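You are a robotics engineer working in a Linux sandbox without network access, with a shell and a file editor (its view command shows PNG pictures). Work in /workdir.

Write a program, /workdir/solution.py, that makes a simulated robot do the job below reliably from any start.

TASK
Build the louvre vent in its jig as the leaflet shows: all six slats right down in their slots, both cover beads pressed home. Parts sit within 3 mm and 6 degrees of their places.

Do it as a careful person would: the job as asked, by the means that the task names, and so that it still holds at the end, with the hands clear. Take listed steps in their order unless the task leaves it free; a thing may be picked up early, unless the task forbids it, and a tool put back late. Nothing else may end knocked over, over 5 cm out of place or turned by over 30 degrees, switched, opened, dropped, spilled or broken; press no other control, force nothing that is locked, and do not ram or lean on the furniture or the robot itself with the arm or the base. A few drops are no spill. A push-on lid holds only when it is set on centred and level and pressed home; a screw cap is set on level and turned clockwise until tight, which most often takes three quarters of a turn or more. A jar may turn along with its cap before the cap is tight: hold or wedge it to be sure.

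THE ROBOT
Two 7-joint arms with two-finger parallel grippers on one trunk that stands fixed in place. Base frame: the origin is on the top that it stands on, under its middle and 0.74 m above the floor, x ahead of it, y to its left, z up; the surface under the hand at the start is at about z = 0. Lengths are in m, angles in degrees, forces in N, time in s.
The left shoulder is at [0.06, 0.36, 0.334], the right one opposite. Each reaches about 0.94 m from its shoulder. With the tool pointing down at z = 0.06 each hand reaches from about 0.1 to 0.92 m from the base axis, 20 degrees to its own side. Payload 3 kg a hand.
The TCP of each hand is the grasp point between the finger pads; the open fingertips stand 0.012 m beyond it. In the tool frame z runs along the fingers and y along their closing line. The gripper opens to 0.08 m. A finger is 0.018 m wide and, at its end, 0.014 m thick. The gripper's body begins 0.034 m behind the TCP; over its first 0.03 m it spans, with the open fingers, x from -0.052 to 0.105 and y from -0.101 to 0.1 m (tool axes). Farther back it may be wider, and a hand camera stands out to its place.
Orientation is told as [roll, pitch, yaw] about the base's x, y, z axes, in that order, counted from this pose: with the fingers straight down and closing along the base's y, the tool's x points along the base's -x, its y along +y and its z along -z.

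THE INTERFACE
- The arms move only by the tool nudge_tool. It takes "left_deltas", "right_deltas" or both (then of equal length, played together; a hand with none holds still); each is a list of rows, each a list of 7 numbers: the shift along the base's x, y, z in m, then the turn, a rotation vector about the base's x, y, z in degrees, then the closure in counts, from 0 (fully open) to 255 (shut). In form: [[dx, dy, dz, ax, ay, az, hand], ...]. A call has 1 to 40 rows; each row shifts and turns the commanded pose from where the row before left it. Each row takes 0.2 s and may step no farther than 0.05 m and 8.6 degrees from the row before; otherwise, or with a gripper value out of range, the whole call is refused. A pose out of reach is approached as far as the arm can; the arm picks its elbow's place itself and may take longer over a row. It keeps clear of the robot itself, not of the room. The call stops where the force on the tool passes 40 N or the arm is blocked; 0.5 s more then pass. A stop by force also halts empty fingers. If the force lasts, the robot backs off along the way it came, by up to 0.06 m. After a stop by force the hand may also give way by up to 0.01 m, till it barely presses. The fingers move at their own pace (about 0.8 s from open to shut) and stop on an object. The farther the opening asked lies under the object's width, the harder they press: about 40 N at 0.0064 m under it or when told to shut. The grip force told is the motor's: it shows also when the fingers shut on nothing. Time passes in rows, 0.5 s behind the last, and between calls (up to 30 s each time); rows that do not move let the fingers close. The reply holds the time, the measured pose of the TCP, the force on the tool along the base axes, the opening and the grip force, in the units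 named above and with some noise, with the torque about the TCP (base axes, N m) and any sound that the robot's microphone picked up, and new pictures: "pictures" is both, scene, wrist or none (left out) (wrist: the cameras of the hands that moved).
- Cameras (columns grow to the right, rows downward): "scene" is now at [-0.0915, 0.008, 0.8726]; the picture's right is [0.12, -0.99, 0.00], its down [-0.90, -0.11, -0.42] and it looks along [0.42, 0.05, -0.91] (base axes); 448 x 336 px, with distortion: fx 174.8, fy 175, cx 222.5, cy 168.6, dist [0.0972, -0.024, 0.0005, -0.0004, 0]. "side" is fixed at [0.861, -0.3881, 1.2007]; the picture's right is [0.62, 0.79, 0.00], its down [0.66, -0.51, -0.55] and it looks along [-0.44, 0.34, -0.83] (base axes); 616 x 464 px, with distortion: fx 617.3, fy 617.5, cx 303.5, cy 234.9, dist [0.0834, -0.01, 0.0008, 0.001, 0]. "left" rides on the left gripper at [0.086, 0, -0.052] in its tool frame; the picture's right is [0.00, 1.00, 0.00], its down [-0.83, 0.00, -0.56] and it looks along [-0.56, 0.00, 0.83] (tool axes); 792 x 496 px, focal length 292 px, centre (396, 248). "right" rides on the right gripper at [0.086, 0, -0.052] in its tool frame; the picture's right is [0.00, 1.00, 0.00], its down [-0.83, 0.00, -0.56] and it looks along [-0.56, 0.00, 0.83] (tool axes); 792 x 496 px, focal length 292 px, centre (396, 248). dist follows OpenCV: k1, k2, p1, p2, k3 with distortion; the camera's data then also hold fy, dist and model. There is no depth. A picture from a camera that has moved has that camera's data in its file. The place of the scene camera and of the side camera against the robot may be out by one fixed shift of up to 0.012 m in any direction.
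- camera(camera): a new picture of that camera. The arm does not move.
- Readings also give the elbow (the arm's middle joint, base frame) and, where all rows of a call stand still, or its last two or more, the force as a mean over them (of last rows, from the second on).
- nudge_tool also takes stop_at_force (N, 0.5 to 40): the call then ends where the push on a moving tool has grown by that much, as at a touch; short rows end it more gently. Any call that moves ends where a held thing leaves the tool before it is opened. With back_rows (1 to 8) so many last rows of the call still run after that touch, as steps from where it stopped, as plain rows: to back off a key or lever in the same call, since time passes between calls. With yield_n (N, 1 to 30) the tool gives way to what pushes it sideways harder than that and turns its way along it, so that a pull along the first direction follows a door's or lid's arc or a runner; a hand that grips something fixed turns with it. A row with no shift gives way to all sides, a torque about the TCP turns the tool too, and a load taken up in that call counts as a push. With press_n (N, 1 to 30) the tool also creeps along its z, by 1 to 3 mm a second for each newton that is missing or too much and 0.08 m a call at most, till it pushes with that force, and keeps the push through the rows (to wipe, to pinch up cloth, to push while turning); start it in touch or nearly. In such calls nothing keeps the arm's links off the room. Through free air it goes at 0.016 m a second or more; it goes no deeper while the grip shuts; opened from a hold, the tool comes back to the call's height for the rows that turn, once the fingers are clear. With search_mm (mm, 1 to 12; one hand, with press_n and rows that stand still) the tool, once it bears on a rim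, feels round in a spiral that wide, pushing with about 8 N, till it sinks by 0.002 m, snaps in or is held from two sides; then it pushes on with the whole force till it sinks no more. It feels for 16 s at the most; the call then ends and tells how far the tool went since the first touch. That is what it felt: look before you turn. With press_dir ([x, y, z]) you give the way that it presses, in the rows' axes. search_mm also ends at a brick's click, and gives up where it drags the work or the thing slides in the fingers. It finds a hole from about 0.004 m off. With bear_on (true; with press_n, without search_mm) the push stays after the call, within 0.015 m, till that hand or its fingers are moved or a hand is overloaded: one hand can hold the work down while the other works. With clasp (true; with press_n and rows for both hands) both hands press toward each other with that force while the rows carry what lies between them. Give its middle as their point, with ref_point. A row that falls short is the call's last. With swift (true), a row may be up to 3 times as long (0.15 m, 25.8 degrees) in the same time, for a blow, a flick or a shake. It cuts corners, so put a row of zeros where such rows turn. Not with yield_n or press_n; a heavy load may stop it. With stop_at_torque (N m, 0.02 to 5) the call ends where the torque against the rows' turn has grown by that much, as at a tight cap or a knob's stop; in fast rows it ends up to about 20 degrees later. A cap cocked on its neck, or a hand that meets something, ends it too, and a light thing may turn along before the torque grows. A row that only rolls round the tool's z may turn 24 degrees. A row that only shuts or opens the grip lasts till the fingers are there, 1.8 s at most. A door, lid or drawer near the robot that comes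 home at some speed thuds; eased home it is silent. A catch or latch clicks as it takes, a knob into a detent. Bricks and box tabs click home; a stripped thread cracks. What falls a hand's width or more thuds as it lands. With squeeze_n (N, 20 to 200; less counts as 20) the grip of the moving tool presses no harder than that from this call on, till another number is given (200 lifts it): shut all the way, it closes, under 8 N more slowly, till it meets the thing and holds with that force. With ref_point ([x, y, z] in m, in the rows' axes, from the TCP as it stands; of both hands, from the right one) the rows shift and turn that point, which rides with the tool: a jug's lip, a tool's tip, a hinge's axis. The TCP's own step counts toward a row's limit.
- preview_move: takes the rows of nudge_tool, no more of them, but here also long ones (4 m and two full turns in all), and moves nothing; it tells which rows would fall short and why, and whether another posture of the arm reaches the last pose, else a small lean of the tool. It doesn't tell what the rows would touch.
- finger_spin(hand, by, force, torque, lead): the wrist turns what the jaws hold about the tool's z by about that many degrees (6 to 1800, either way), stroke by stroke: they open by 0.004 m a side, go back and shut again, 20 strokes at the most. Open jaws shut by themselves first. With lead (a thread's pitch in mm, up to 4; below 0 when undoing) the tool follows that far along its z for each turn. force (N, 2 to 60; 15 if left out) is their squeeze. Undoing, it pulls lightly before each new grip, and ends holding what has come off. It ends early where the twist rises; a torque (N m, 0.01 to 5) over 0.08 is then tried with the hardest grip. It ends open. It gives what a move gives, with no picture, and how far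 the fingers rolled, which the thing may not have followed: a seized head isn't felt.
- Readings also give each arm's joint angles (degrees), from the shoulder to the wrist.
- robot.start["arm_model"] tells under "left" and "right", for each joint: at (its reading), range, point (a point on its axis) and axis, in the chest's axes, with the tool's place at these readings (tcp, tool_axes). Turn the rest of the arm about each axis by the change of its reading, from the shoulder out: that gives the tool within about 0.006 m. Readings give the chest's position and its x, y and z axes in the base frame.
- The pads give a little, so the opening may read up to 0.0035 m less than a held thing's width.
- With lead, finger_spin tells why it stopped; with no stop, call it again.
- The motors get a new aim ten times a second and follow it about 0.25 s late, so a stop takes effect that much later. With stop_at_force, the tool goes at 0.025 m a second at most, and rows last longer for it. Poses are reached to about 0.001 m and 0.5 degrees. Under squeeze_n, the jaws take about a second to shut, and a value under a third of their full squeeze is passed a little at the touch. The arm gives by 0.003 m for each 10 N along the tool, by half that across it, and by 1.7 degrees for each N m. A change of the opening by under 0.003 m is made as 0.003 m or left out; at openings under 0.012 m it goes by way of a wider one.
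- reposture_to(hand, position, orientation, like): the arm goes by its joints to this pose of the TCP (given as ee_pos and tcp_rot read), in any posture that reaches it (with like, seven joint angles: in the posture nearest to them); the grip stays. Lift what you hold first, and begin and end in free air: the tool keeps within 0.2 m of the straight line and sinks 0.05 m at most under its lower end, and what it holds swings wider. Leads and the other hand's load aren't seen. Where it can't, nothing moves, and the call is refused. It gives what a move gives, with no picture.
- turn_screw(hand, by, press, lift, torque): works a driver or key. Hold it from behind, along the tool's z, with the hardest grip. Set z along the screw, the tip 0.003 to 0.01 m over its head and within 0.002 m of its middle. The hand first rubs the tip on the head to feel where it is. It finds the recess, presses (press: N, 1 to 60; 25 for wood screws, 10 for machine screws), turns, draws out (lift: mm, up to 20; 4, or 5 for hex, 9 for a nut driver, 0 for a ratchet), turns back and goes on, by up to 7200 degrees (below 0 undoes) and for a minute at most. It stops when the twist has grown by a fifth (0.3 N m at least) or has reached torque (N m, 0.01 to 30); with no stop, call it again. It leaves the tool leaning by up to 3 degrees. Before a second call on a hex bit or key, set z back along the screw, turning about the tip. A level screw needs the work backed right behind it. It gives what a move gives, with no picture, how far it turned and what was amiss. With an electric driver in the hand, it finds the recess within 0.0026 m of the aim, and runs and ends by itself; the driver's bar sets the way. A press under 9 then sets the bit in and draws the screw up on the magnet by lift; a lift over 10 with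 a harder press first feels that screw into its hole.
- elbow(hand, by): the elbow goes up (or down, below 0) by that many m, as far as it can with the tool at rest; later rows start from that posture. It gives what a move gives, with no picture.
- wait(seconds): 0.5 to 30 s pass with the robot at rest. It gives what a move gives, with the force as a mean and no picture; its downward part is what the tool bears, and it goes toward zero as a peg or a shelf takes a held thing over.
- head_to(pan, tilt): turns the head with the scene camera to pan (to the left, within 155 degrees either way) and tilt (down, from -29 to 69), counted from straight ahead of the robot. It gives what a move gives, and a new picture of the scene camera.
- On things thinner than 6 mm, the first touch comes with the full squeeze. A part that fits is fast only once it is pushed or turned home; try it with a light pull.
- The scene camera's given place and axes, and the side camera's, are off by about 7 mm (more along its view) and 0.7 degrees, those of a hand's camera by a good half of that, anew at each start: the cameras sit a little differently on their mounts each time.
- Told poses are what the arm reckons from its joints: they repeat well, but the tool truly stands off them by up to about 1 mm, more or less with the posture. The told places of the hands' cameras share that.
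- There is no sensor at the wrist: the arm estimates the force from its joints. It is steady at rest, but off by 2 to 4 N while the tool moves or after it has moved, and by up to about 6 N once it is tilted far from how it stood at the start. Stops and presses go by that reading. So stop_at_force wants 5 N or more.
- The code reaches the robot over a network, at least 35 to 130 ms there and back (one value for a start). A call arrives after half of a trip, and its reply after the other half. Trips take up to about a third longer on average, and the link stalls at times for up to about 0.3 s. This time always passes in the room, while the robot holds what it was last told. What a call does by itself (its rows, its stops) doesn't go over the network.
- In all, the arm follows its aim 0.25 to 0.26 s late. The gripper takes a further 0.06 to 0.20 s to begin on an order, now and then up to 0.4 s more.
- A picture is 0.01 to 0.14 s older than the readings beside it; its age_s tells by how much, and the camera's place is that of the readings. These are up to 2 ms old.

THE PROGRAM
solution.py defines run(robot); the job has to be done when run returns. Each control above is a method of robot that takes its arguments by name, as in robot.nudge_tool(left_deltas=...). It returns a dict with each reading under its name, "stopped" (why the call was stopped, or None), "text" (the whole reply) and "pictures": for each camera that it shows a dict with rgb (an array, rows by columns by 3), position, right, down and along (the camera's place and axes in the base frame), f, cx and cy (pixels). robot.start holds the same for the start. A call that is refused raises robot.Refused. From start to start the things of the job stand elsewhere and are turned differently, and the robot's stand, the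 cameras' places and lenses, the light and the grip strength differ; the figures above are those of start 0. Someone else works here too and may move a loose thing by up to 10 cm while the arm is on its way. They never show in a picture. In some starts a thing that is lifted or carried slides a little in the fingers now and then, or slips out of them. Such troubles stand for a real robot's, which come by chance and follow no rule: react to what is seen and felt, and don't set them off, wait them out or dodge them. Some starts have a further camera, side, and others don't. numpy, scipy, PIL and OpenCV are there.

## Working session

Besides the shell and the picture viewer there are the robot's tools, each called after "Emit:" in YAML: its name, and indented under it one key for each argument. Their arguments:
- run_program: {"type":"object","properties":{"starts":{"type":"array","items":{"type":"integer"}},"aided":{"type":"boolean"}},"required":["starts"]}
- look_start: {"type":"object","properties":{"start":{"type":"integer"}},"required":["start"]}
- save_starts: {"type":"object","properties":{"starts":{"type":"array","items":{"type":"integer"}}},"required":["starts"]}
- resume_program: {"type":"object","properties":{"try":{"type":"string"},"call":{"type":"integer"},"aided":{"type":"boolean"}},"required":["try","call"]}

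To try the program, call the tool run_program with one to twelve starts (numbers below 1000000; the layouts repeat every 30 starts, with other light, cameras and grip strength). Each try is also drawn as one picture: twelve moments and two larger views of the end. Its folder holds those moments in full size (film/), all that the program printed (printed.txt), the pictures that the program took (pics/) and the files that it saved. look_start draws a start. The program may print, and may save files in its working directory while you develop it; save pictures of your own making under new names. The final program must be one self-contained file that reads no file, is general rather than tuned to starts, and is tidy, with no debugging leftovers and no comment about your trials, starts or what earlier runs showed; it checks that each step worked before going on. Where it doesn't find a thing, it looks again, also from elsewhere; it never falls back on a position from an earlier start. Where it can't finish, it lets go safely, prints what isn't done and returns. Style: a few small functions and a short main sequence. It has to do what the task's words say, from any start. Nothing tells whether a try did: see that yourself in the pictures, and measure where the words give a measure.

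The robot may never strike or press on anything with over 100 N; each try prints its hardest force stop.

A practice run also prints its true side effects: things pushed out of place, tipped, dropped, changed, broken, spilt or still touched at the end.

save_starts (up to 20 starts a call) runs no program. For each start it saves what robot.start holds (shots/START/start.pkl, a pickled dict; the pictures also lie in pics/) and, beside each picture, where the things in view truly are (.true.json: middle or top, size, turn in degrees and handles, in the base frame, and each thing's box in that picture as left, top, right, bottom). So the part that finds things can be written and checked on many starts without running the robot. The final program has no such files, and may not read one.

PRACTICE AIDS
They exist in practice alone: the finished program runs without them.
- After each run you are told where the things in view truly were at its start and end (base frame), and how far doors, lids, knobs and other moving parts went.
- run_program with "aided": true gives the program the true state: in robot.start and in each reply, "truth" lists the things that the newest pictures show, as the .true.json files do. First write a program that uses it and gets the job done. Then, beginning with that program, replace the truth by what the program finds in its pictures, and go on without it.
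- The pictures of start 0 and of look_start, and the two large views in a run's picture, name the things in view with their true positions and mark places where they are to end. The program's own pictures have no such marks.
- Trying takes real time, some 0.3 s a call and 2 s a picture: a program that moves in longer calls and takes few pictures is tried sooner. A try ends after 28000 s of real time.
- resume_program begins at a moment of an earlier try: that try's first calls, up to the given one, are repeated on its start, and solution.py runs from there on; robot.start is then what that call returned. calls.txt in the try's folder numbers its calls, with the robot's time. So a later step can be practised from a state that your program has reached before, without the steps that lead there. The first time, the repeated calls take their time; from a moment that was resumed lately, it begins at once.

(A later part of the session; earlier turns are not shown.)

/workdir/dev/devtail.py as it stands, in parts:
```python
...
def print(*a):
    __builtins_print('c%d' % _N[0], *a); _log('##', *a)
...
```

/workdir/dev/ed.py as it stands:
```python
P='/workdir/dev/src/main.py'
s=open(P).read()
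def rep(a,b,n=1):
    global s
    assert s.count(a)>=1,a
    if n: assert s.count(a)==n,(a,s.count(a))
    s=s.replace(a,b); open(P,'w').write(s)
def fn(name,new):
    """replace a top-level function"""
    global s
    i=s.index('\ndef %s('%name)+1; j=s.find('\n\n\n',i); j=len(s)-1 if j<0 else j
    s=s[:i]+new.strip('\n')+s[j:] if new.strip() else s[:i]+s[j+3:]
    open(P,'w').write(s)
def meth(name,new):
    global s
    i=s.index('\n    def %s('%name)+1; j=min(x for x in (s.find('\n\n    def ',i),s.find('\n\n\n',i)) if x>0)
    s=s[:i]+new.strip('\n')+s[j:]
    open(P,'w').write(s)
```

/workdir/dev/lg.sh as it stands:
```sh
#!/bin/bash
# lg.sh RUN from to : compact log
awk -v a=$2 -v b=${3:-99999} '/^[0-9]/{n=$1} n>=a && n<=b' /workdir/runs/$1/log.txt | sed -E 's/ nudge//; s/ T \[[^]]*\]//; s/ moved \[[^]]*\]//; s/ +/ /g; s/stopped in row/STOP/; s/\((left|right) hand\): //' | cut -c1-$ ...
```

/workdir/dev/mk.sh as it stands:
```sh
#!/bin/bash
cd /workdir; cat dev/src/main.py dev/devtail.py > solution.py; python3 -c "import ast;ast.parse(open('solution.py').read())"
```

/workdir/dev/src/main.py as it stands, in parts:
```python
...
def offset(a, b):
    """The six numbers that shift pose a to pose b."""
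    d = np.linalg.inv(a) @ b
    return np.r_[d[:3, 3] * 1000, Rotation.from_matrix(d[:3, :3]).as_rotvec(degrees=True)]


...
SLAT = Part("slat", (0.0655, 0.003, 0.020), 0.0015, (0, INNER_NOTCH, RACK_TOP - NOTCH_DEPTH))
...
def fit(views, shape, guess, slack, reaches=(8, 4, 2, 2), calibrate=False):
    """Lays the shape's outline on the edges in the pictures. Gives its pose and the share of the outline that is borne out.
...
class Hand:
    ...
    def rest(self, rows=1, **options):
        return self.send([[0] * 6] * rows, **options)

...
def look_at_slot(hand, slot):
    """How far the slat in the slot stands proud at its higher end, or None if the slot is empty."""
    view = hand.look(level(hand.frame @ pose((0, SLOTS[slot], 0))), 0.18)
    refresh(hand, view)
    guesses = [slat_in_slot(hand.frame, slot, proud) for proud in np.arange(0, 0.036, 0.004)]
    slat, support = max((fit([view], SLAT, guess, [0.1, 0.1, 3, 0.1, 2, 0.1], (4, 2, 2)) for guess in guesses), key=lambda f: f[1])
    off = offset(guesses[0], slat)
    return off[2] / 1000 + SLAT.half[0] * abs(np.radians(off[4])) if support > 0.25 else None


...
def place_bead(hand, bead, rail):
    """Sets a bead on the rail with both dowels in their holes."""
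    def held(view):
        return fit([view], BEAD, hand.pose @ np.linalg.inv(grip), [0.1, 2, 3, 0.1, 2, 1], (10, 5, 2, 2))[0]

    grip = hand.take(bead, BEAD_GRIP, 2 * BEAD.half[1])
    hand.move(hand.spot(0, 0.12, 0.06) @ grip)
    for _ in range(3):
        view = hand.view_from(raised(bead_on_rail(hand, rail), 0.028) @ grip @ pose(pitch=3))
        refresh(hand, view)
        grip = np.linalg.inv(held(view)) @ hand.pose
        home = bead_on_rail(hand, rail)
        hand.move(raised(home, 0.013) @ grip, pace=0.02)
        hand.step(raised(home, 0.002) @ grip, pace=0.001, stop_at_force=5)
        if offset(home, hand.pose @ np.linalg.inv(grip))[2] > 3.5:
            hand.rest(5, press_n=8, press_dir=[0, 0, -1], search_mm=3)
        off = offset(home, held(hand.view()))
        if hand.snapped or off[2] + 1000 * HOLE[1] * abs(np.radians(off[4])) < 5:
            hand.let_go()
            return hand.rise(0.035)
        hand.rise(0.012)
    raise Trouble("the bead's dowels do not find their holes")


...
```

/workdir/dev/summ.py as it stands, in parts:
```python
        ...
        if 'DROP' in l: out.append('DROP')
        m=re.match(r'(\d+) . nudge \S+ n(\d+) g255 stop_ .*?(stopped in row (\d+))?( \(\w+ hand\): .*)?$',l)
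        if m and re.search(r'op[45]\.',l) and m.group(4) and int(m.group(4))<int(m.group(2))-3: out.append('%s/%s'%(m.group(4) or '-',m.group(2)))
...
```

```bash
cd /workdir/runs; python3 - <<'EOF'
import glob,re,numpy as np,collections
rows=[]
for f in sorted(glob.glob('*/log.txt')):
    for l in open(f):
        m=re.match(r'\s+SLOT (\d) proud (\S+) sups ((?:[\d.]+ ){9})(.*)',l)
        if m:
            s=np.array(m[3].split(),float); rows.append((f[:-8],int(m[1]),None if m[2]=='None' else float(m[2]),s,m[4]))
print(len(rows))
seat=[r for r in rows if r[2] is not None and r[2]<1.8]
print('seated',len(seat),np.percentile([r[3][0] for r in seat],[0,1,5,25,50,100]))
for k in range(6): print(k,np.percentile([r[3][0] for r in seat if r[1]==k],[0,1,5,25,50,100]), 'other max',np.percentile([r[3][2:].max() for r in seat if r[1]==k],[50,95,100]))
emp=[r for r in rows if r[2] is None]
print('empty',len(emp),np.percentile([r[3][0] for r in emp],[50,95,99,100]),np.percentile([r[3].max() for r in emp],[50,95,99,100]))
for r in rows:
    if r[2] is not None and r[2]>=1.8: print(r)
print()
for r in sorted(seat,key=lambda r:r[3][0])[:8]: print(r)
print()
for r in sorted(emp,key=lambda r:-r[3].max())[:6]: print(r)
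EOF
```

```text
802
seated 374 [0.37   0.4073 0.5965 0.71   0.72   0.78  ]
0 [0.68 0.68 0.68 0.72 0.73 0.78] other max [0.07  0.386 0.64 ]
1 [0.37   0.3772 0.466  0.68   0.71   0.77  ] other max [0.21  0.364 0.62 ]
2 [0.41  0.41  0.549 0.67  0.72  0.76 ] other max [0.2   0.307 0.36 ]
3 [0.38   0.4484 0.677  0.72   0.73   0.78  ] other max [0.21 0.32 0.37]
4 [0.41   0.553  0.6875 0.72   0.72   0.78  ] other max [0.175  0.2725 0.29  ]
5 [0.57   0.5744 0.598  0.71   0.72   0.78  ] other max [0.23 0.33 0.33]
empty 424 [0.   0.05 0.07 0.13] [0.05 0.14 0.15 0.16]
('021_start122', 1, 15.3, array([0.02, 0.01, 0.55, 0.73, 0.73, 0.04, 0.02, 0.02, 0.07]), 'ERR [ 0.8 -0.2  0. ] true yaw -90.0 tilt 45')
('026_start178', 1, 10.7, array([0.04, 0.53, 0.65, 0.65, 0.04, 0.01, 0.01, 0.02, 0.06]), 'ERR [-0.3 -0.8  0.7] true yaw -90.0 tilt 45')
('026_start179', 4, 18.8, array([0.05, 0.05, 0.01, 0.62, 0.7 , 0.66, 0.02, 0.01, 0.16]), 'ERR [1.1 0.3 0.1] true yaw -90.0 tilt 45')
('046_start305', 0, 12.0, array([0.05, 0.01, 0.69, 0.69, 0.57, 0.01, 0.02, 0.01, 0.06]), '')

('049_start402', 1, -0.2, array([0.37, 0.01, 0.  , 0.  , 0.  , 0.  , 0.03, 0.04, 0.05]), 'ERR [0.6 0.5 0.1] true yaw -90.0 tilt 46')
('021_start121', 3, 0.8, array([0.38, 0.02, 0.04, 0.05, 0.02, 0.  , 0.  , 0.09, 0.37]), 'ERR [  3.5  -0.4 -17. ] true yaw -103.0 tilt 47')
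('049_start406', 1, 0.4, array([0.38, 0.38, 0.  , 0.  , 0.09, 0.09, 0.  , 0.  , 0.03]), 'ERR [0.5 0.1 0.4] true yaw -90.0 tilt 46')
('049_start401', 1, 0.1, array([0.4 , 0.41, 0.  , 0.  , 0.  , 0.  , 0.  , 0.06, 0.04]), 'ERR [-0.2 -0.2  0.6] true yaw -90.0 tilt 46')
('021_start122', 4, 0.2, array([0.41, 0.41, 0.  , 0.  , 0.02, 0.02, 0.  , 0.  , 0.09]), 'ERR [ 1.5 -0.7  0.6] true yaw -90.0 tilt 46')
('049_start406', 2, 0.1, array([0.41, 0.41, 0.  , 0.06, 0.07, 0.03, 0.  , 0.  , 0.05]), 'ERR [ 0.4 -0.2  0.4] true yaw -90.0 tilt 46')
('049_start406', 2, 0.2, array([0.41, 0.42, 0.  , 0.06, 0.06, 0.02, 0.  , 0.  , 0.03]), 'ERR [0.4 0.1 0.5] true yaw -90.0 tilt 46')
('026_start152', 1, 0.2, array([0.46, 0.44, 0.  , 0.03, 0.06, 0.03, 0.  , 0.  , 0.04]), 'ERR [0.2 0.3 1.1] true yaw -90.0 tilt 46')

('015_start126', 1, None, array([0.03, 0.05, 0.04, 0.16, 0.14, 0.04, 0.04, 0.03, 0.05]), 'ERR [-1.5  0.2 -5. ] true yaw -84.0 tilt 51')
('026_start152', 4, None, array([0.  , 0.01, 0.  , 0.  , 0.  , 0.  , 0.  , 0.  , 0.15]), 'ERR [  0.8 -53.8  24.3] true yaw -90.0 tilt 46')
('026_start153', 4, None, array([0.  , 0.01, 0.  , 0.01, 0.  , 0.  , 0.  , 0.  , 0.15]), 'ERR [ -0.3 -54.3  23.8] true yaw -90.0 tilt 46')
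('026_start158', 4, None, array([0.01, 0.01, 0.01, 0.01, 0.01, 0.01, 0.  , 0.01, 0.15]), 'ERR [  0.8 -52.5  22.6] true yaw -90.0 tilt 46')
('026_start163', 4, None, array([0.01, 0.01, 0.  , 0.01, 0.  , 0.  , 0.  , 0.01, 0.15]), 'ERR [  0.3 -53.   22.5] true yaw -90.0 tilt 46')
('026_start164', 4, None, array([0.  , 0.01, 0.  , 0.01, 0.  , 0.  , 0.  , 0.  , 0.15]), 'ERR [ -0.7 -53.   23.6] true yaw -90.0 tilt 46')
```

```bash
cd /workdir/dev; cat > /tmp/e.py <<'EOF'
import sys; sys.path.insert(0,'/workdir/dev')
from ed import *
rep('''    slat, support = max((fit([view], SLAT, guess, [0.1, 0.1, 3, 0.1, 2, 0.1], (4, 2, 2)) for guess in guesses), key=lambda f: f[1])
''','''    fits = [fit([view], SLAT, guess, [0.1, 0.1, 3, 0.1, 2, 0.1], (4, 2, 2)) for guess in guesses]
    slat, support = fits[0] if fits[0][1] > 0.25 else max(fits, key=lambda f: f[1])  # two seated slats can pass for a proud one
''')
EOF
python3 /tmp/e.py; ./mk.sh; python3 - <<'EOF'
a=[l.split() for l in open('/workdir/runs/053_start517/calls.txt')]
print(' '.join('%s:%s'%(x[0],x[1]) for x in a[130:]))
EOF
ls /workdir/runs/053_start517/pics | grep png | tail -22 | tr '\n' ' '
```

```text
131:245.2 132:247.4 133:250.1 134:251.8 135:253.8 136:255.8 137:259.1 138:260.0 139:262.8 140:263.8 141:264.9 142:266.3 143:267.5 144:268.5 145:272.3 146:273.7 147:274.7 148:276.1 149:279.1 150:281.0 151:285.4 152:288.9 153:290.9 154:292.5 155:294.6 156:296.6 157:298.2 158:320.7 159:323.3 160:324.8 161:326.8 162:328.8 163:332.2 164:333.1 165:335.5 166:340.7 167:341.7 168:342.8 169:344.1 170:345.9 171:346.9 172:352.3 173:353.7 174:354.7 175:356.1 176:360.4
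148_right.png 152_left.png 154_left.png 155_left.png 156_left.png 157_left.png 158_left.png 160_left.png 161_left.png 162_left.png 163_left.png 170_left.png 173_left.png 186_right.png 187_right.png 188_right.png 189_right.png 190_right.png 191_right.png 193_right.png 200_right.png 205_right.png 
```

Emit:
run_program:
  starts: [517]
  aided: true

```text
start 517: the program ran to its end; ended at 384 s after 179 calls; force stops 0; side effects: none; picture: runs/054_start517/film.png
truly, at the start (base frame, m): louvre slat middle [0.31, 0.315, 0.043], turned -90.0 degrees; louvre slat middle [0.31, 0.365, 0.043], turned -90.0 degrees; louvre slat middle [0.31, 0.415, 0.043], turned -90.0 degrees; louvre slat middle [0.31, -0.075, 0.043], turned -90.0 degrees; louvre slat middle [0.31, -0.125, 0.043], turned -90.0 degrees; louvre slat middle [0.31, -0.175, 0.043], turned -90.0 degrees; cover bead middle [0.31, -0.25, 0.033], turned 0.0 degrees; cover bead middle [0.31, 0.49, 0.033], turned 0.0 degrees; louvre vent leaflet middle [0.596, 0.053, 0.133], turned -90.0 degrees; louvre frame middle [0.31, 0.12, 0.038], turned -90.0 degrees; blue buffing cloth middle [0.301, 0.655, 0.018], its own corners [[0.192, 0.626, 0.001], [0.3, 0.652, 0.001], [0.421, 0.722, 0.001], [0.324, 0.591, 0.001]], 26% lying open; louvre vent kit board middle [0.31, 0.12, 0.018], turned -90.0 degrees
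truly, at the end (base frame, m): louvre slat middle [0.311, 0.195, 0.039], turned -90.0 degrees; louvre slat middle [0.31, 0.166, 0.039], turned -90.0 degrees; louvre slat middle [0.31, 0.137, 0.039], turned -90.0 degrees; louvre slat middle [0.31, 0.108, 0.039], turned -90.0 degrees; louvre slat middle [0.31, 0.079, 0.039], turned -90.0 degrees; louvre slat middle [0.31, 0.05, 0.039], turned -90.0 degrees; cover bead middle [0.236, 0.121, 0.057], turned 90.0 degrees; cover bead middle [0.384, 0.121, 0.057], turned -90.0 degrees; blue buffing cloth middle [0.301, 0.655, 0.018], its own corners [[0.192, 0.626, 0.001], [0.3, 0.652, 0.001], [0.421, 0.722, 0.001], [0.324, 0.591, 0.001]], 26% lying open
```

```bash
cd /workdir; dev/lg.sh 054_start517 143 | grep -v -E "fit|search|survey" | cut -c1-200; cat > solution.py <<'EOF'
def run(robot):
    print(robot.start["text"][:900])
EOF
```

```text
143 l t290 n11 g255 stop_ [383.9 120. 74.2] [0.0, 20.6, -89.9] F [0.5, -0.1, 0.2] op29.1 [ -8 20 46 143 -45 46 -14] 
144 l t291 n2 g255 pictu [383.9 120. 74. ] [0.0, 20.6, -89.9] F [0.6, 0.0, 0.0] op29.1 [ -8 20 46 143 -45 46 -14] 
145 l t292 n1 g114 [383.9 120. 74. ] [0.0, 20.6, -89.9] F [0.5, 0.2, 0.5] op44.2 [ -8 20 46 143 -45 46 -14] 
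146 l t293 n4 g114 [383.5 120.4 108.4] [0.0, 20.6, -89.9] F [1.2, -0.8, -2.8] op44.2 [-12 13 51 145 -36 47 -21] 
147 l t295 n1 g255 [383.7 120.4 108.6] [0.0, 20.6, -89.9] F [1.2, -0.8, -2.9] op0.0 [-12 13 51 145 -36 48 -21] 
148 l t296 n2 g255 [384.7 119.8 92.3] [0.0, 9.9, -90.0] F [0.0, 0.1, -0.8] op0.0 [-16 13 51 149 -36 33 -24] 
149 l t300 n29 g255 stop_ [384.9 119.6 81.1] [0.0, 9.9, -90.0] F [1.0, -0.2, -0.9] op0.0 [-14 16 48 149 -39 32 -21] STOP 20 TOUCH heard: snap
150 l t302 n4 g255 [384.5 119.1 115.6] [0.0, 9.9, -90.0] F [0.9, -0.4, -2.4] op0.0 [-20 7 56 150 -25 34 -32] 
151 l t303 n2 g255 [384.3 118.6 135.3] [0.0, 10.0, -90.0] F [-1.4, -1.4, -2.8] op0.0 [-21 1 59 151 -15 36 -39] 
152 l t304 n4 g255 [382.9 118.3 269.7] [0.1, 10.0, -90.0] F [1.2, 0.0, -0.9] op0.0 [-10 -26 49 146 13 58 -62] 
153 l t308 n12 g255 [419.9 439.3 340.2] [-0.1, 17.0, -0.2] F [1.0, 1.6, -0.5] op0.0 [-44 -25 30 137 7 81 -20] 
154 l repos t310 n1 g0 hand,posit,orien,like [419.7 439.2 339.9] [0.0, 16.8, 0.0] F [0.9, 1.3, -1.4] op0.0 [ -4 -22 -6 138 -5 80 -8] 
155 r t314 n19 g255 pictu [309. 181.8 176.1] [0.0, 21.0, 90.2] F [-0.9, 0.1, 0.8] op0.0 [ 54 30 16 98 -16 73 -14] 
156 r t318 n14 g255 pictu [ 371.6 -100.4 332. ] [0.0, 20.8, 0.2] F [0.1, -1.3, 0.6] op0.0 [ 33 -14 2 132 12 80 30] 
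157 r t319 n6 g255 pictu [ 371.4 -260.4 332.3] [0.0, 20.8, 0.3] F [-0.5, -1.5, 0.6] op0.0 [ 25 -27 -10 143 2 83 17] 
158 r t321 n5 g255 pictu [ 371.4 -180. 332.4] [0.0, 20.8, 0.3] F [-0.9, -0.8, 1.1] op0.0 [ 30 -21 -4 139 8 82 24] 
159 r t323 n5 g255 pictu [ 370.4 -171.5 248.2] [0.0, 20.8, 0.3] F [-0.2, -1.1, 0.4] op0.0 [ 30 -14 -3 146 9 68 22] 
160 r t325 n6 g255 pictu [ 370.6 -331.1 248.4] [0.1, 20.8, 0.3] F [-1.0, -0.6, 1.2] op0.0 [ 20 -23 -15 152 -4 71 8] 
161 r t326 n4 g255 pictu [ 371.4 -251.1 248.7] [0.1, 21.3, 0.2] F [-0.2, -2.0, 1.4] op0.0 [ 25 -20 -9 150 4 70 15] 
 LOOSE bead (array([ -1., -370., -20.]), array([-0., 0., 0.]))
162 r t349 n7 g95 [ 309.1 -251.2 87.8] [0.0, 20.2, 0.0] F [1.9, 0.2, 1.1] op49.8 [ 28 -3 -7 166 11 37 11] 
163 r t351 n10 g95 stop_ [ 309.5 -250.1 47.8] [0.0, 20.2, 0.0] F [0.0, -1.4, 1.0] op49.8 [ 29 6 -6 165 18 29 6] 
164 r t352 n1 g255 [ 309.5 -250.1 47.7] [0.0, 20.2, 0.0] F [-0.1, -1.4, 1.1] op29.1 [ 29 6 -6 164 18 29 6] 
165 r t354 n7 g255 [ 308.9 -250.5 112.9] [0.0, 20.2, 0.0] F [-0.9, -1.3, 0.6] op29.1 [ 27 -9 -7 166 9 42 13] 
166 r t357 n7 g255 [310.5 -0.7 127.5] [0.0, 20.2, 0.0] F [0.2, -2.3, 0.1] op29.1 [ 42 9 9 140 20 46 35] 
167 r t360 n14 g255 pictu [235.6 120. 101. ] [-0.2, 23.1, 89.6] F [0.0, -0.6, 0.1] op29.1 [ 57 26 15 117 -16 60 -7] 
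168 r t361 n1 g255 [236.3 120.4 86.4] [0.1, 20.5, 90.3] F [-1.1, 0.6, -0.4] op29.1 [ 56 27 15 119 -16 55 -7] 
169 r t365 n12 g255 stop_ [236.6 119.9 75.2] [0.1, 20.5, 90.2] F [-0.4, 1.2, 0.2] op29.1 [ 57 28 15 119 -17 54 -7] 
170 r t366 n2 g255 pictu [236.6 119.9 75.2] [0.1, 20.5, 90.2] F [-0.3, 1.2, 0.3] op29.1 [ 57 28 15 119 -17 54 -7] 
171 r t367 n1 g114 [236.5 120.9 75.2] [0.1, 20.6, 90.2] F [-0.2, 1.2, 0.5] op44.2 [ 57 29 15 119 -17 54 -7] 
172 r t368 n4 g114 [235.9 120.2 110.6] [0.1, 20.5, 90.2] F [-0.6, -0.5, 1.9] op44.2 [ 56 24 16 119 -15 58 -8] 
173 r t370 n1 g255 [235.9 120.2 110.4] [0.1, 20.5, 90.2] F [-0.6, -0.5, 1.8] op0.0 [ 56 24 16 119 -15 58 -8] 
174 r t371 n2 g255 [235.1 120. 93.7] [0.0, 10.2, 90.2] F [-0.1, -0.8, 1.3] op0.0 [ 54 22 17 128 -15 42 -9] 
175 r t376 n29 g255 stop_ [235.3 120.1 80.7] [0.1, 10.3, 90.2] F [0.6, -1.7, 3.1] op0.0 [ 54 24 16 127 -16 40 -8] STOP 25 TOUCH heard: snap
176 r t378 n4 g255 [234.8 120. 115.6] [0.1, 10.2, 90.2] F [-0.7, -0.4, 0.2] op0.0 [ 53 19 18 128 -13 44 -10] 
177 r t379 n2 g255 [235. 119.4 135.5] [0.1, 10.2, 90.2] F [-0.7, -0.5, -0.8] op0.0 [ 52 17 19 128 -12 47 -11] 
178 r t380 n4 g255 [235.3 119.1 270.3] [0.1, 10.2, 90.2] F [-0.4, 0.8, 2.2] op0.0 [ 50 3 21 123 -5 64 -16] 
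179 r t384 n15 g255 [ 419.7 -440.7 339.7] [-0.2, 16.9, -0.3] F [-1.0, -1.3, -0.8] op0.0 [ 8 -22 -17 137 -9 81 -4] 
```

Emit:
resume_program:
  try: "053_start517"
  call: 166

```text
start 517: the program ran to its end; ended at 341 s after 0 calls; force stops 1, the hardest at 48 N; side effects: vent bead0 is still touched; picture: runs/055_start517/film.png
truly, at the start (base frame, m): louvre slat middle [0.31, 0.315, 0.043], turned -90.0 degrees; louvre slat middle [0.31, 0.365, 0.043], turned -90.0 degrees; louvre slat middle [0.31, 0.415, 0.043], turned -90.0 degrees; louvre slat middle [0.31, -0.075, 0.043], turned -90.0 degrees; louvre slat middle [0.31, -0.125, 0.043], turned -90.0 degrees; louvre slat middle [0.31, -0.175, 0.043], turned -90.0 degrees; cover bead middle [0.31, -0.25, 0.033], turned 0.0 degrees; cover bead middle [0.31, 0.49, 0.033], turned 0.0 degrees; louvre vent leaflet middle [0.596, 0.053, 0.133], turned -90.0 degrees; louvre frame middle [0.31, 0.12, 0.038], turned -90.0 degrees; blue buffing cloth middle [0.301, 0.655, 0.018], its own corners [[0.192, 0.626, 0.001], [0.3, 0.652, 0.001], [0.421, 0.722, 0.001], [0.324, 0.591, 0.001]], 26% lying open; louvre vent kit board middle [0.31, 0.12, 0.018], turned -90.0 degrees
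truly, at the end (base frame, m): louvre slat middle [0.309, 0.193, 0.039], turned -90.0 degrees; louvre slat middle [0.309, 0.164, 0.039], turned -90.0 degrees; louvre slat middle [0.31, 0.135, 0.039], turned -90.0 degrees; louvre slat middle [0.31, 0.106, 0.039], turned -90.0 degrees; louvre slat middle [0.31, 0.077, 0.039], turned -90.0 degrees; louvre slat middle [0.31, 0.048, 0.039], turned -90.0 degrees; cover bead middle [0.236, 0.119, 0.058], turned 90.0 degrees; cover bead middle [0.384, 0.12, 0.057], turned -90.0 degrees; louvre frame middle [0.31, 0.12, 0.038], turned -90.0 degrees; louvre vent kit board middle [0.31, 0.12, 0.018], turned -90.0 degrees; louvre vent leaflet middle [0.596, 0.053, 0.133], turned -90.0 degrees; blue buffing cloth middle [0.301, 0.655, 0.018], its own corners [[0.192, 0.626, 0.001], [0.3, 0.652, 0.001], [0.421, 0.722, 0.001], [0.324, 0.591, 0.001]], 26% lying open
time_s: 340.7
left_ee_pos: [0.4203, 0.44, 0.3397]
left_tcp_rot: [0.1, 16.9, 0.2]
left_ft_force: [1.1, 0.8, -1.6]
left_mean force: [1.11, 0.78, -1.7]
left_torque: [-0.06, 0.09, 0.05]
left_opening: 0.0
left_grip_force: 0.0
left_joint angles: [-4.6, -21.3, -5.7, 137.4, -5.0, 80.6, -7.9]
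left_elbow: [0.0208, 0.365, 0.658]
right_ee_pos: [0.2363, 0.118, 0.0726]
right_tcp_rot: [0.1, 19.9, 90.9]
right_ft_force: [0.2, 0.8, 1.8]
right_mean force: [-1.61, -0.97, 7.08]
right_torque: [-0.2, -0.16, -0.02]
right_opening: 0.0291
right_grip_force: 32.2
right_joint angles: [56.7, 28.3, 14.9, 120.0, -17.0, 52.8, -7.0]
right_elbow: [0.163, -0.1651, 0.5752]
right joints allow a turn about the tool's z of: [160.0, -230.0]
the right tool went since the first touch: [-0.0003, -0.0022, 0.0]
chest position: [-0.0, -0.0001, 0.334]
chest axes: [[1.0, 0.0, 0.0], [0.0, 1.0, 0.0], [0.0, 0.0, 1.0]]
stops so far: 1, the
```

```bash
cd /workdir; cp dev/src/main.py solution.py; cat runs/055_start517/printed.txt | tail -5; cd runs; for f in $(grep -l "searc " 04[1-9]*/log.txt 026*/log.txt | xargs grep -l "press,press,searc"); do echo $f; grep -B1 -A0 "press,press,searc" $f | sed -E 's/ nudge//; s/ +/ /g; s/\[ *-?[0-9]+( +-?[0-9]+){6}\]//; s/stopped in row/STOP/; s/\((left|right) hand\): //; s/it sank and bears again.*measured one/SANK/' | cut -c1-260; done
```

```text
right joints allow a turn about the tool's z of: [160.0, -230.0]
the right tool went since the first touch: [-0.0003, -0.0022, 0.0]
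chest position: [-0.0, -0.0001, 0.334]
chest axes: [[1.0, 0.0, 0.0], [0.0, 1.0, 0.0], [0.0, 0.0, 1.0]]
stops so far: 1, the
041_start162/log.txt
307 r t802 n11 g255 stop_ [288.6 70.1 80.1] [0.1, 20.2, 90.5] F [0.9, 1.4, -1.4] T [-0.25, 0.39, -0.12] op29.1  STOP 9 TOUCH
308 r t809 n5 g255 press,press,searc [286.4 71.2 71.8] [0.0, 20.8, 90.1] F [1.2, 0.7, 1.0] T [-0.26, 0.43, -0.08] op29.1  STOP 5 it sank and bears again, or is held from two sides; the commanded pose is now t the right tool went since the first touch: [-0.0024
041_start165/log.txt
209 r t471 n12 g255 stop_ [236.6 20.2 78.6] [0.0, 20.2, 90.0] F [-0.7, -1.4, 2.0] T [0.32, -0.17, 0.08] op29.4  STOP 10 TOUCH
210 r t488 n5 g255 press,press,searc [235.6 19.2 71.6] [0.1, 20.5, 90.3] F [-0.1, -2.2, 9.3] T [0.23, 0.03, -0.15] op29.4  the right tool went since the first touch: [-0.0011, -0.0013, -0.0009]
041_start166/log.txt
294 r t752 n12 g255 stop_ [236.5 21. 78.3] [-0.1, 20.2, 90.0] F [1.1, -0.4, 1.5] T [0.35, 0.22, 0.03] op29.2  STOP 10 TOUCH
295 r t755 n5 g255 press,press,searc [236. 19.7 72.3] [0.0, 20.3, 90.5] F [1.5, 0.6, 4.8] T [0.01, 0.11, 0.07] op29.2  STOP 5 it sank and bears again, or is held from two sides; the commanded pose is now t the right tool went since the first touch: [-0.0007, -
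041_start178/log.txt
399 r t1393 n11 g255 stop_ [236.2 -79.7 78.9] [0.0, 20.2, 90.1] F [0.5, 4.3, 1.4] T [-0.35, 0.11, 0.18] op29.2  STOP 11 TOUCH
400 r t1395 n5 g255 press,press,searc [236.1 -80. 71.9] [-0.2, 20.3, 90.0] F [1.2, 4.5, 1.5] T [-0.41, 0.18, 0.26] op29.2  STOP 5 it sank and bears again, or is held from two sides; the commanded pose is now t the right tool went since the first touch: [-0.000
046_start303/log.txt
147 l t293 n11 g255 stop_ [434.4 70.1 78.6] [0.0, 20.7, -89.9] F [0.5, 2.0, 0.2] T [-0.35, 0.06, -0.07] op29.0  STOP 10 TOUCH
148 l t307 n5 g255 press,press,searc [432.6 68.7 73.1] [0.2, 20.3, -89.4] F [0.4, 0.5, 0.0] T [-0.27, 0.13, -0.08] op29.0  STOP 5 it sank and bears again, or is held from two sides; the commanded pose is now th the left tool went since the first touch: [-0.001
--
173 r t380 n12 g255 stop_ [285.3 69.8 79.8] [0.2, 20.1, 90.3] F [1.1, -1.9, 2.8] T [0.11, 0.16, 0.23] op29.0  STOP 9 TOUCH
174 r t386 n5 g255 press,press,searc [285.7 69.2 72.7] [0.0, 20.0, 90.6] F [0.8, 0.6, 1.7] T [-0.03, 0.15, 0.08] op29.0  STOP 5 it sank and bears again, or is held from two sides; the commanded pose is now t the right tool went since the first touch: [0.0005, 
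046_start304/log.txt
158 r t347 n11 g255 stop_ [284.9 23. 80.7] [0.0, 20.1, 90.0] F [-0.7, -0.4, 2.2] T [-0.31, -0.13, 0.13] op29.1  STOP 8 TOUCH
159 r t353 n5 g255 press,press,searc [285.6 19.6 72.2] [0.0, 20.2, 90.1] F [-0.7, -0.5, 1.8] T [0.08, 0.05, 0.2] op29.1  STOP 5 it sank and bears again, or is held from two sides; the commanded pose is now t the right tool went since the first touch: [0.0005, 
046_start305/log.txt
195 r t457 n12 g255 stop_ [236. 20.4 78.8] [-0.2, 19.9, 90.1] F [-2.9, -0.3, -0.2] T [0.02, -0.16, 0.04] op29.1  STOP 11 TOUCH
196 r t463 n5 g255 press,press,searc [235.6 19.5 71.8] [0.1, 19.7, 90.4] F [-0.3, -0.2, -1.9] T [-0.07, -0.06, 0.03] op29.1  STOP 5 it sank and bears again, or is held from two sides; the commanded pose is now t the right tool went since the first touch: [-0.0
046_start309/log.txt
189 r t393 n11 g255 stop_ [285.7 71.3 79.8] [-0.2, 20.0, 90.1] F [0.7, 0.4, 2.6] T [0.23, 0.28, -0.06] op29.3  STOP 10 TOUCH
190 r t400 n5 g255 press,press,searc [285.2 72.3 74. ] [-0.1, 19.7, 90.0] F [-1.4, -0.9, 3.2] T [0.05, 0.1, 0.13] op29.3  STOP 5 it sank and bears again, or is held from two sides; the commanded pose is now t the right tool went since the first touch: [-0.001,
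046_start310/log.txt
157 r t332 n12 g255 stop_ [288. 20.9 81.1] [0.1, 20.5, 90.1] F [-0.2, -0.6, 1.5] T [0.27, 0.02, -0.06] op29.0  STOP 10 TOUCH
158 r t338 n5 g255 press,press,searc [286.7 19.3 75.1] [-0.1, 19.8, 90.2] F [0.8, -0.1, 0.7] T [0.25, 0.17, -0.1] op29.0  STOP 5 it sank and bears again, or is held from two sides; the commanded pose is now t the right tool went since the first touch: [-0.0011
046_start314/log.txt
159 r t296 n12 g255 stop_ [285.7 119.7 81. ] [0.0, 20.3, 90.3] F [1.0, 0.2, 0.4] T [0.23, 0.06, -0.08] op29.0  STOP 10 TOUCH
160 r t298 n5 g255 press,press,searc [286.2 120.5 73.1] [-0.1, 20.3, 90.3] F [1.7, 1.5, 0.0] T [-0.03, -0.12, -0.06] op29.0  STOP 5 it sank and bears again, or is held from two sides; the commanded pose is now t the right tool went since the first touch: [0.00
026_start157/log.txt
191 r t367 n12 g255 stop_ [235.7 121.8 79.9] [-0.1, 20.3, 90.4] F [-2.2, 0.0, 0.7] T [-0.05, -0.18, 0.17] op29.2  STOP 8 TOUCH
192 r t370 n5 g255 press,press,searc [235.8 120.7 72.8] [-0.1, 20.4, 90.0] F [0.8, -2.0, 0.7] T [0.18, 0.11, 0.08] op29.2  STOP 5 it sank and bears again, or is held from two sides; the commanded pose is now t the right tool went since the first touch: [-0.000
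026_start163/log.txt
268 r t588 n11 g255 stop_ [286.1 -80.3 80.1] [0.2, 20.4, 90.1] F [1.4, -0.3, -1.5] T [-0.04, 0.23, 0.09] op29.3  STOP 9 TOUCH
269 r t605 n5 g255 press,press,searc [285.8 -78.5 71.4] [0.1, 20.9, 88.6] F [0.5, -3.8, 2.7] T [-0.05, -0.07, 0.09] op29.3  STOP 5 it sank and bears again, or is held from two sides; the commanded pose is now t the right tool went since the first touch: [-0.00
```

```bash
cd /workdir; cat > solution.py <<'EOF'
def run(robot):
    def show(r): print(r["time_s"], r["right_ee_pos"], r["right_tcp_rot"], r["right_ft_force"], r["stopped"], [l for l in r["text"].splitlines() if "heard" in l or "went" in l or "stops" in l])
    show(robot.start)
    for _ in range(2):
        r = robot.nudge_tool(right_deltas=[[0]*6+[255]]*5, press_n=8, press_dir=[0, 0, -1]); show(r)
    if r["right_ee_pos"][2] > 0.0765:
        show(robot.nudge_tool(right_deltas=[[0]*6+[255]]*5, press_n=8, press_dir=[0, 0, -1], search_mm=3))
    robot.nudge_tool(right_deltas=[[0]*6+[114]])
    robot.nudge_tool(right_deltas=[[0,0,.009,0,0,0,114]]*4)
    robot.nudge_tool(right_deltas=[[0]*6+[255]])
    robot.nudge_tool(right_deltas=[[0,0,-.0075,5,0,0,255]]*2)
    show(robot.nudge_tool(right_deltas=[[0,0,-.001,0,0,0,255]]*28, stop_at_force=30))
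    robot.nudge_tool(right_deltas=[[0,0,.009,0,0,0,255]]*4)
EOF
```

```text
(no output)
```

Emit:
resume_program:
  try: "053_start517"
  call: 165

```text
start 517: the program ran to its end; ended at 351 s after 8 calls; force stops 1, the hardest at 48 N; side effects: none; picture: runs/056_start517/film.png
truly, at the start (base frame, m): louvre slat middle [0.31, 0.315, 0.043], turned -90.0 degrees; louvre slat middle [0.31, 0.365, 0.043], turned -90.0 degrees; louvre slat middle [0.31, 0.415, 0.043], turned -90.0 degrees; louvre slat middle [0.31, -0.075, 0.043], turned -90.0 degrees; louvre slat middle [0.31, -0.125, 0.043], turned -90.0 degrees; louvre slat middle [0.31, -0.175, 0.043], turned -90.0 degrees; cover bead middle [0.31, -0.25, 0.033], turned 0.0 degrees; cover bead middle [0.31, 0.49, 0.033], turned 0.0 degrees; louvre vent leaflet middle [0.596, 0.053, 0.133], turned -90.0 degrees; louvre frame middle [0.31, 0.12, 0.038], turned -90.0 degrees; blue buffing cloth middle [0.301, 0.655, 0.018], its own corners [[0.192, 0.626, 0.001], [0.3, 0.652, 0.001], [0.421, 0.722, 0.001], [0.324, 0.591, 0.001]], 26% lying open; louvre vent kit board middle [0.31, 0.12, 0.018], turned -90.0 degrees
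truly, at the end (base frame, m): louvre slat middle [0.31, 0.194, 0.039], turned -90.0 degrees; louvre slat middle [0.31, 0.165, 0.039], turned -90.0 degrees; louvre slat middle [0.31, 0.136, 0.039], turned -90.0 degrees; louvre slat middle [0.31, 0.107, 0.039], turned -90.0 degrees; louvre slat middle [0.31, 0.078, 0.039], turned -90.0 degrees; louvre slat middle [0.31, 0.049, 0.039], turned -90.0 degrees; cover bead middle [0.236, 0.121, 0.057], turned 90.0 degrees; cover bead middle [0.384, 0.121, 0.057], turned -90.0 degrees; louvre frame middle [0.31, 0.121, 0.038], turned -90.0 degrees; louvre vent kit board middle [0.31, 0.12, 0.018], turned -90.0 degrees; louvre vent leaflet middle [0.596, 0.053, 0.133], turned -90.0 degrees; blue buffing cloth middle [0.301, 0.655, 0.018], its own corners [[0.192, 0.626, 0.001], [0.3, 0.652, 0.001], [0.421, 0.722, 0.001], [0.324, 0.591, 0.001]], 26% lying open
335.5 [0.2365, 0.1204, 0.0788] [0.3, 20.4, 90.5] [0.1, 0.0, 1.5] stopped in row 9 (right hand): the force on the tool changed by as much as was asked; the commanded pose now lies on the row's line, as far along as the tool got ['stops so far: 1, the hardest at 48 N']
337.1 [0.2363, 0.1204, 0.0729] [0.1, 20.2, 90.5] [-0.3, -0.8, 3.6] None ['stops so far: 1, the hardest at 48 N']
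338.7 [0.2364, 0.1204, 0.0726] [0.1, 20.2, 90.3] [-0.8, -3.3, 7.2] None ['stops so far: 1, the hardest at 48 N']
349.4 [0.2364, 0.121, 0.0807] [0.0, 10.5, 90.3] [0.9, -1.2, 3.0] stopped in row 23 (right hand): the force on the tool changed by as much as was asked; the commanded pose now lies on the row's line, as far along as the tool got ['heard: snap', 'stops so far: 1, the hardest at 48 N']
```

Emit:
resume_program:
  try: "026_start163"
  call: 268

```text
start 163: the program ran to its end; ended at 602 s after 8 calls; force stops 0; side effects: none; picture: runs/057_start163/film.png
truly, at the start (base frame, m): louvre slat middle [0.36, 0.115, 0.043], turned -90.0 degrees; louvre slat middle [0.36, 0.165, 0.043], turned -90.0 degrees; louvre slat middle [0.36, 0.215, 0.043], turned -90.0 degrees; louvre slat middle [0.36, -0.275, 0.043], turned -90.0 degrees; louvre slat middle [0.36, -0.325, 0.043], turned -90.0 degrees; louvre slat middle [0.36, -0.375, 0.043], turned -90.0 degrees; cover bead middle [0.36, -0.45, 0.033], turned 0.0 degrees; cover bead middle [0.36, 0.29, 0.033], turned 0.0 degrees; louvre vent leaflet middle [0.64, -0.111, 0.133], turned -91.0 degrees; louvre frame middle [0.36, -0.08, 0.038], turned -90.0 degrees
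truly, at the end (base frame, m): louvre slat middle [0.36, -0.007, 0.039], turned -90.0 degrees; louvre slat middle [0.36, -0.036, 0.039], turned -90.0 degrees; louvre slat middle [0.36, -0.065, 0.039], turned -90.0 degrees; louvre slat middle [0.36, -0.094, 0.039], turned -90.0 degrees; louvre slat middle [0.361, -0.152, 0.039], turned -90.0 degrees; louvre slat middle [0.361, -0.123, 0.039], turned -90.0 degrees; cover bead middle [0.286, -0.081, 0.057], turned 90.0 degrees; cover bead middle [0.434, -0.08, 0.057], turned -90.0 degrees; louvre frame middle [0.36, -0.08, 0.038], turned -90.0 degrees; louvre vent kit board middle [0.36, -0.08, 0.018], turned -90.0 degrees; blue buffing cloth middle [0.351, 0.455, 0.018], its own corners [[0.242, 0.426, 0.001], [0.35, 0.452, 0.001], [0.471, 0.522, 0.001], [0.374, 0.391, 0.001]], 26% lying open; louvre vent leaflet middle [0.64, -0.111, 0.133], turned -91.0 degrees
587.8 [0.2861, -0.08, 0.0799] [0.2, 20.4, 90.1] [1.4, -0.3, -1.5] stopped in row 9 (right hand): the force on the tool changed by as much as was asked; the commanded pose now lies on the row's line, as far along as the tool got []
589.4 [0.2861, -0.0802, 0.0725] [0.1, 20.5, 90.1] [1.7, -2.0, 1.9] None []
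591.0 [0.2859, -0.0805, 0.0724] [0.2, 20.5, 90.1] [1.9, -1.0, 4.3] None []
600.9 [0.2859, -0.0794, 0.0806] [0.0, 10.1, 90.2] [-2.1, -2.2, 8.1] stopped in row 21 (right hand): the force on the tool changed by as much as was asked; the commanded pose now lies on the row's line, as far along as the tool got ['heard: snap']
```

Emit:
resume_program:
  try: "046_start304"
  call: 158

```text
start 304: the program ran to its end; ended at 367 s after 9 calls; force stops 0; side effects: none; picture: runs/058_start304/film.png
truly, at the start (base frame, m): louvre slat middle [0.36, 0.215, 0.043], turned -90.0 degrees; louvre slat middle [0.36, 0.265, 0.043], turned -90.0 degrees; louvre slat middle [0.36, 0.315, 0.043], turned -90.0 degrees; louvre slat middle [0.36, -0.175, 0.043], turned -90.0 degrees; louvre slat middle [0.36, -0.225, 0.043], turned -90.0 degrees; louvre slat middle [0.36, -0.275, 0.043], turned -90.0 degrees; cover bead middle [0.36, -0.35, 0.033], turned 0.0 degrees; cover bead middle [0.36, 0.39, 0.033], turned 0.0 degrees; louvre vent leaflet middle [0.618, 0.072, 0.133], turned -88.0 degrees; louvre frame middle [0.36, 0.02, 0.038], turned -90.0 degrees; louvre vent kit board middle [0.36, 0.02, 0.018], turned -90.0 degrees
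truly, at the end (base frame, m): louvre slat middle [0.36, 0.094, 0.039], turned -90.0 degrees; louvre slat middle [0.36, 0.065, 0.039], turned -90.0 degrees; louvre slat middle [0.36, 0.036, 0.039], turned -90.0 degrees; louvre slat middle [0.361, 0.007, 0.039], turned -90.0 degrees; louvre slat middle [0.36, -0.022, 0.039], turned -90.0 degrees; louvre slat middle [0.361, -0.051, 0.039], turned -90.0 degrees; cover bead middle [0.286, 0.021, 0.057], turned 90.0 degrees; cover bead middle [0.434, 0.021, 0.057], turned -90.0 degrees; louvre frame middle [0.36, 0.021, 0.038], turned -90.0 degrees; louvre vent kit board middle [0.36, 0.02, 0.018], turned -90.0 degrees; louvre vent leaflet middle [0.618, 0.072, 0.133], turned -88.0 degrees; blue buffing cloth middle [0.351, 0.555, 0.018], its own corners [[0.242, 0.526, 0.001], [0.35, 0.552, 0.001], [0.471, 0.622, 0.001], [0.374, 0.491, 0.001]], 26% lying open
346.8 [0.2851, 0.0231, 0.0806] [0.0, 20.1, 90.0] [-0.7, -0.4, 2.2] stopped in row 8 (right hand): the force on the tool changed by as much as was asked; the commanded pose now lies on the row's line, as far along as the tool got []
348.4 [0.2851, 0.0231, 0.0806] [0.0, 20.1, 90.0] [-1.6, -2.4, 7.1] None []
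350.0 [0.2851, 0.0231, 0.0806] [0.0, 20.1, 90.0] [-1.5, -2.3, 6.8] None []
355.0 [0.2855, 0.0199, 0.0721] [0.0, 20.2, 90.2] [-1.4, 0.0, 0.9] stopped in row 5 (right hand): it sank and bears again, or is held from two sides; the commanded pose is now the measured one ['the right tool went since the first touch: [0.0006, -0.0033, -0.0084]']
365.5 [0.2862, 0.0208, 0.0809] [-0.1, 10.2, 90.3] [-1.4, -0.8, 2.7] stopped in row 23 (right hand): the force on the tool changed by as much as was asked; the commanded pose now lies on the row's line, as far along as the tool got ['heard: snap']
```

```bash
cd /workdir; cp dev/src/main.py solution.py
```

```text
(no output)
```

```bash
cd /workdir/dev; cat > /tmp/e.py <<'EOF'
import sys; sys.path.insert(0,'/workdir/dev')
from ed import *
rep('''        if offset(home, hand.pose @ np.linalg.inv(grip))[2] > 3.5:
            hand.rest(5, press_n=8, press_dir=[0, 0, -1], search_mm=3)
''','''        for feel_round in ({}, {"search_mm": 3}):
            if offset(home, hand.pose @ np.linalg.inv(grip))[2] > 3.5:
                hand.rest(6, press_n=8, press_dir=[0, 0, -1], **feel_round)
''')
EOF
python3 /tmp/e.py; cd ..; cat > solution.py <<'EOF'
def run(robot):
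    print(robot.start["stopped"]); print([l for l in robot.start["text"].splitlines() if l.startswith("left") or "stop" in l or "heard" in l])
EOF
```

```text
(no output)
```

Emit:
resume_program:
  try: "053_start517"
  call: 145

```text
start 517: the program ran to its end; ended at 272 s after 0 calls; force stops 1, the hardest at 48 N; side effects: vent bead1 is still touched; picture: runs/059_start517/film.png
truly, at the start (base frame, m): louvre slat middle [0.31, 0.315, 0.043], turned -90.0 degrees; louvre slat middle [0.31, 0.365, 0.043], turned -90.0 degrees; louvre slat middle [0.31, 0.415, 0.043], turned -90.0 degrees; louvre slat middle [0.31, -0.075, 0.043], turned -90.0 degrees; louvre slat middle [0.31, -0.125, 0.043], turned -90.0 degrees; louvre slat middle [0.31, -0.175, 0.043], turned -90.0 degrees; cover bead middle [0.31, -0.25, 0.033], turned 0.0 degrees; cover bead middle [0.31, 0.49, 0.033], turned 0.0 degrees; louvre vent leaflet middle [0.596, 0.053, 0.133], turned -90.0 degrees; louvre frame middle [0.31, 0.12, 0.038], turned -90.0 degrees; blue buffing cloth middle [0.301, 0.655, 0.018], its own corners [[0.192, 0.626, 0.001], [0.3, 0.652, 0.001], [0.421, 0.722, 0.001], [0.324, 0.591, 0.001]], 26% lying open; louvre vent kit board middle [0.31, 0.12, 0.018], turned -90.0 degrees
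truly, at the end (base frame, m): louvre slat middle [0.31, 0.194, 0.039], turned -90.0 degrees; louvre slat middle [0.31, 0.165, 0.039], turned -90.0 degrees; louvre slat middle [0.31, 0.136, 0.039], turned -90.0 degrees; louvre slat middle [0.31, 0.107, 0.039], turned -90.0 degrees; louvre slat middle [0.31, 0.078, 0.039], turned -90.0 degrees; louvre slat middle [0.31, 0.049, 0.039], turned -90.0 degrees; cover bead middle [0.31, -0.25, 0.033], turned 0.0 degrees; cover bead middle [0.384, 0.121, 0.057], turned -90.0 degrees; louvre frame middle [0.31, 0.121, 0.038], turned -90.0 degrees; louvre vent kit board middle [0.31, 0.12, 0.018], turned -90.0 degrees; louvre vent leaflet middle [0.596, 0.053, 0.133], turned -90.0 degrees
stopped in row 17 (left hand): the force on the tool passed its limit at 48 N (the readings are from after the stop); the commanded pose is now the measured one
['left_ee_pos: [0.3841, 0.1196, 0.0811]', 'left_tcp_rot: [0.0, 10.0, -89.9]', 'left_ft_force: [0.7, -1.0, -1.1]', 'left_torque: [0.2, -0.03, -0.02]', 'left_opening: 0.0008', 'left_grip_force: 0.1', 'left_joint angles: [-11.2, 14.8, 45.2, 149.0, -37.6, 31.8, -22.3]', 'left_elbow: [0.206, 0.3289, 0.625]', "left joints allow a turn about the tool's z of: [200.0, -150.0]", 'heard: snap', 'stops so far: 1, the hardest at 48 N', 'stopped in row 17 (left hand): the force on the tool passed its limit at 48 N (the readings are from after the stop); the commanded pose is now the measured one']
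```

```bash
cd /workdir; cp dev/src/main.py solution.py; paste <(awk '{d=$2-p; p=$2; printf "%s %.1f\n",$1,d}' runs/053_start517/calls.txt) <(awk '{d=$2-p; p=$2; printf "%.1f\n",d}' runs/054_start517/calls.txt) | awk '{printf "%s:%s/%s ",$1,$2,$3}'
```

```text
1:1.2/1.2 2:0.8/0.8 3:3.8/3.0 4:1.2/1.2 5:0.8/0.8 6:1.2/1.2 7:4.2/3.4 8:2.5/2.4 9:2.0/1.9 10:1.9/2.0 11:2.8/2.7 12:3.6/3.5 13:1.4/1.3 14:1.2/1.2 15:3.2/3.3 16:3.4/3.3 17:2.3/2.4 18:2.0/1.9 19:1.9/1.9 20:2.7/2.8 21:3.7/3.5 22:2.0/2.1 23:2.2/2.1 24:1.7/1.5 25:1.4/1.4 26:2.8/2.8 27:1.2/1.0 28:2.0/2.0 29:2.0/2.0 30:0.9/0.9 31:4.0/4.0 32:1.2/1.0 33:1.0/1.0 34:1.0/1.0 35:1.4/1.4 36:1.8/1.8 37:1.5/1.5 38:2.4/2.4 39:1.2/1.2 40:1.5/1.4 41:2.8/2.8 42:1.0/1.3 43:2.0/2.0 44:2.4/2.4 45:1.0/0.8 46:3.8/4.0 47:1.0/1.2 48:1.0/1.0 49:1.2/1.2 50:1.3/1.4 51:1.8/1.8 52:1.5/1.5 53:2.7/2.6 54:1.4/1.5 55:1.4/1.4 56:2.8/2.8 57:1.2/1.2 58:2.0/2.0 59:2.8/2.8 60:0.9/0.9 61:2.9/3.8 62:0.8/1.2 63:2.7/1.0 64:1.2/1.2 65:1.0/1.4 66:1.2/1.8 67:1.4/1.1 68:1.8/1.0 69:1.5/1.2 70:1.3/4.8 71:2.5/1.4 72:4.0/1.6 73:2.4/1.3 74:1.4/1.2 75:1.6/3.1 76:2.6/4.0 77:1.2/2.5 78:2.0/1.4 79:1.8/1.7 80:0.9/2.8 81:3.8/1.2 82:1.0/2.0 83:1.0/1.8 84:1.0/0.9 85:1.4/4.0 86:1.8/1.0 87:1.4/1.0 88:2.2/1.0 89:1.2/1.4 90:1.4/1.8 91:2.6/1.5 92:1.2/2.1 93:2.0/1.3 94:1.8/1.4 95:0.9/2.8 96:4.0/1.2 97:1.0/2.0 98:1.0/2.1 99:1.0/0.8 100:1.4/4.0 101:1.8/1.0 102:1.5/1.0 103:2.1/1.0 104:1.4/1.4 105:1.5/1.8 106:2.7/1.5 107:1.3/2.1 108:2.0/1.5 109:2.0/1.4 110:0.8/2.6 111:4.0/1.2 112:1.0/2.0 113:1.0/2.0 114:1.0/0.9 115:1.4/3.8 116:1.8/1.0 117:1.5/1.0 118:1.4/1.0 119:1.5/1.4 120:1.2/1.8 121:3.5/1.4 122:3.0/1.4 123:1.6/1.4 124:1.5/1.2 125:3.7/3.6 126:3.4/3.7 127:1.9/1.5 128:1.6/1.4 129:2.4/3.6 130:1.8/3.6 131:1.6/2.1 132:2.2/1.4 133:2.7/2.6 134:1.7/1.8 135:2.0/1.5 136:2.0/21.7 137:3.3/2.8 138:0.9/1.2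 139:2.8/2.0 140:1.0/2.0 141:1.1/3.4 142:1.4/0.9 143:1.2/2.8 144:1.0/1.0 145:3.8/1.0 146:1.4/1.4 147:1.0/1.2 148:1.4/1.0 149:3.0/4.6 150:1.9/1.4 151:4.4/1.0 152:3.5/1.4 153:2.0/3.8 154:1.6/1.9 155:2.1/4.4 156:2.0/3.5 157:1.6/1.8 158:22.5/1.6 159:2.6/1.9 160:1.5/1.9 161:2.0/1.4 162:2.0/22.4 163:3.4/2.6 164:0.9/1.0 165:2.4/2.0 166:5.2/2.8 167:1.0/3.4 168:1.1/0.9 169:1.3/3.7 170:1.8/1.0 171:1.0/1.1 172:5.4/1.4 173:1.4/1.2 174:1.0/1.0 175:1.4/5.6 176:4.3/1.4 1.0:/ 1.4:/ 3.7:/ 
```

```bash
cd /workdir; cp dev/src/main.py solution.py; cp dev/src/main.py dev/src/main_v9.py; diff dev/src/main_v8.py solution.py
```

```text
559c559,560
<     slat, support = max((fit([view], SLAT, guess, [0.1, 0.1, 3, 0.1, 2, 0.1], (4, 2, 2)) for guess in guesses), key=lambda f: f[1])
---
>     fits = [fit([view], SLAT, guess, [0.1, 0.1, 3, 0.1, 2, 0.1], (4, 2, 2)) for guess in guesses]
>     slat, support = fits[0] if fits[0][1] > 0.25 else max(fits, key=lambda f: f[1])  # two seated slats can pass for a proud one
777,778c778,780
<         if offset(home, hand.pose @ np.linalg.inv(grip))[2] > 3.5:
<             hand.rest(5, press_n=8, press_dir=[0, 0, -1], search_mm=3)
---
>         for feel_round in ({}, {"search_mm": 3}):
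>             if offset(home, hand.pose @ np.linalg.inv(grip))[2] > 3.5:
>                 hand.rest(6, press_n=8, press_dir=[0, 0, -1], **feel_round)
```

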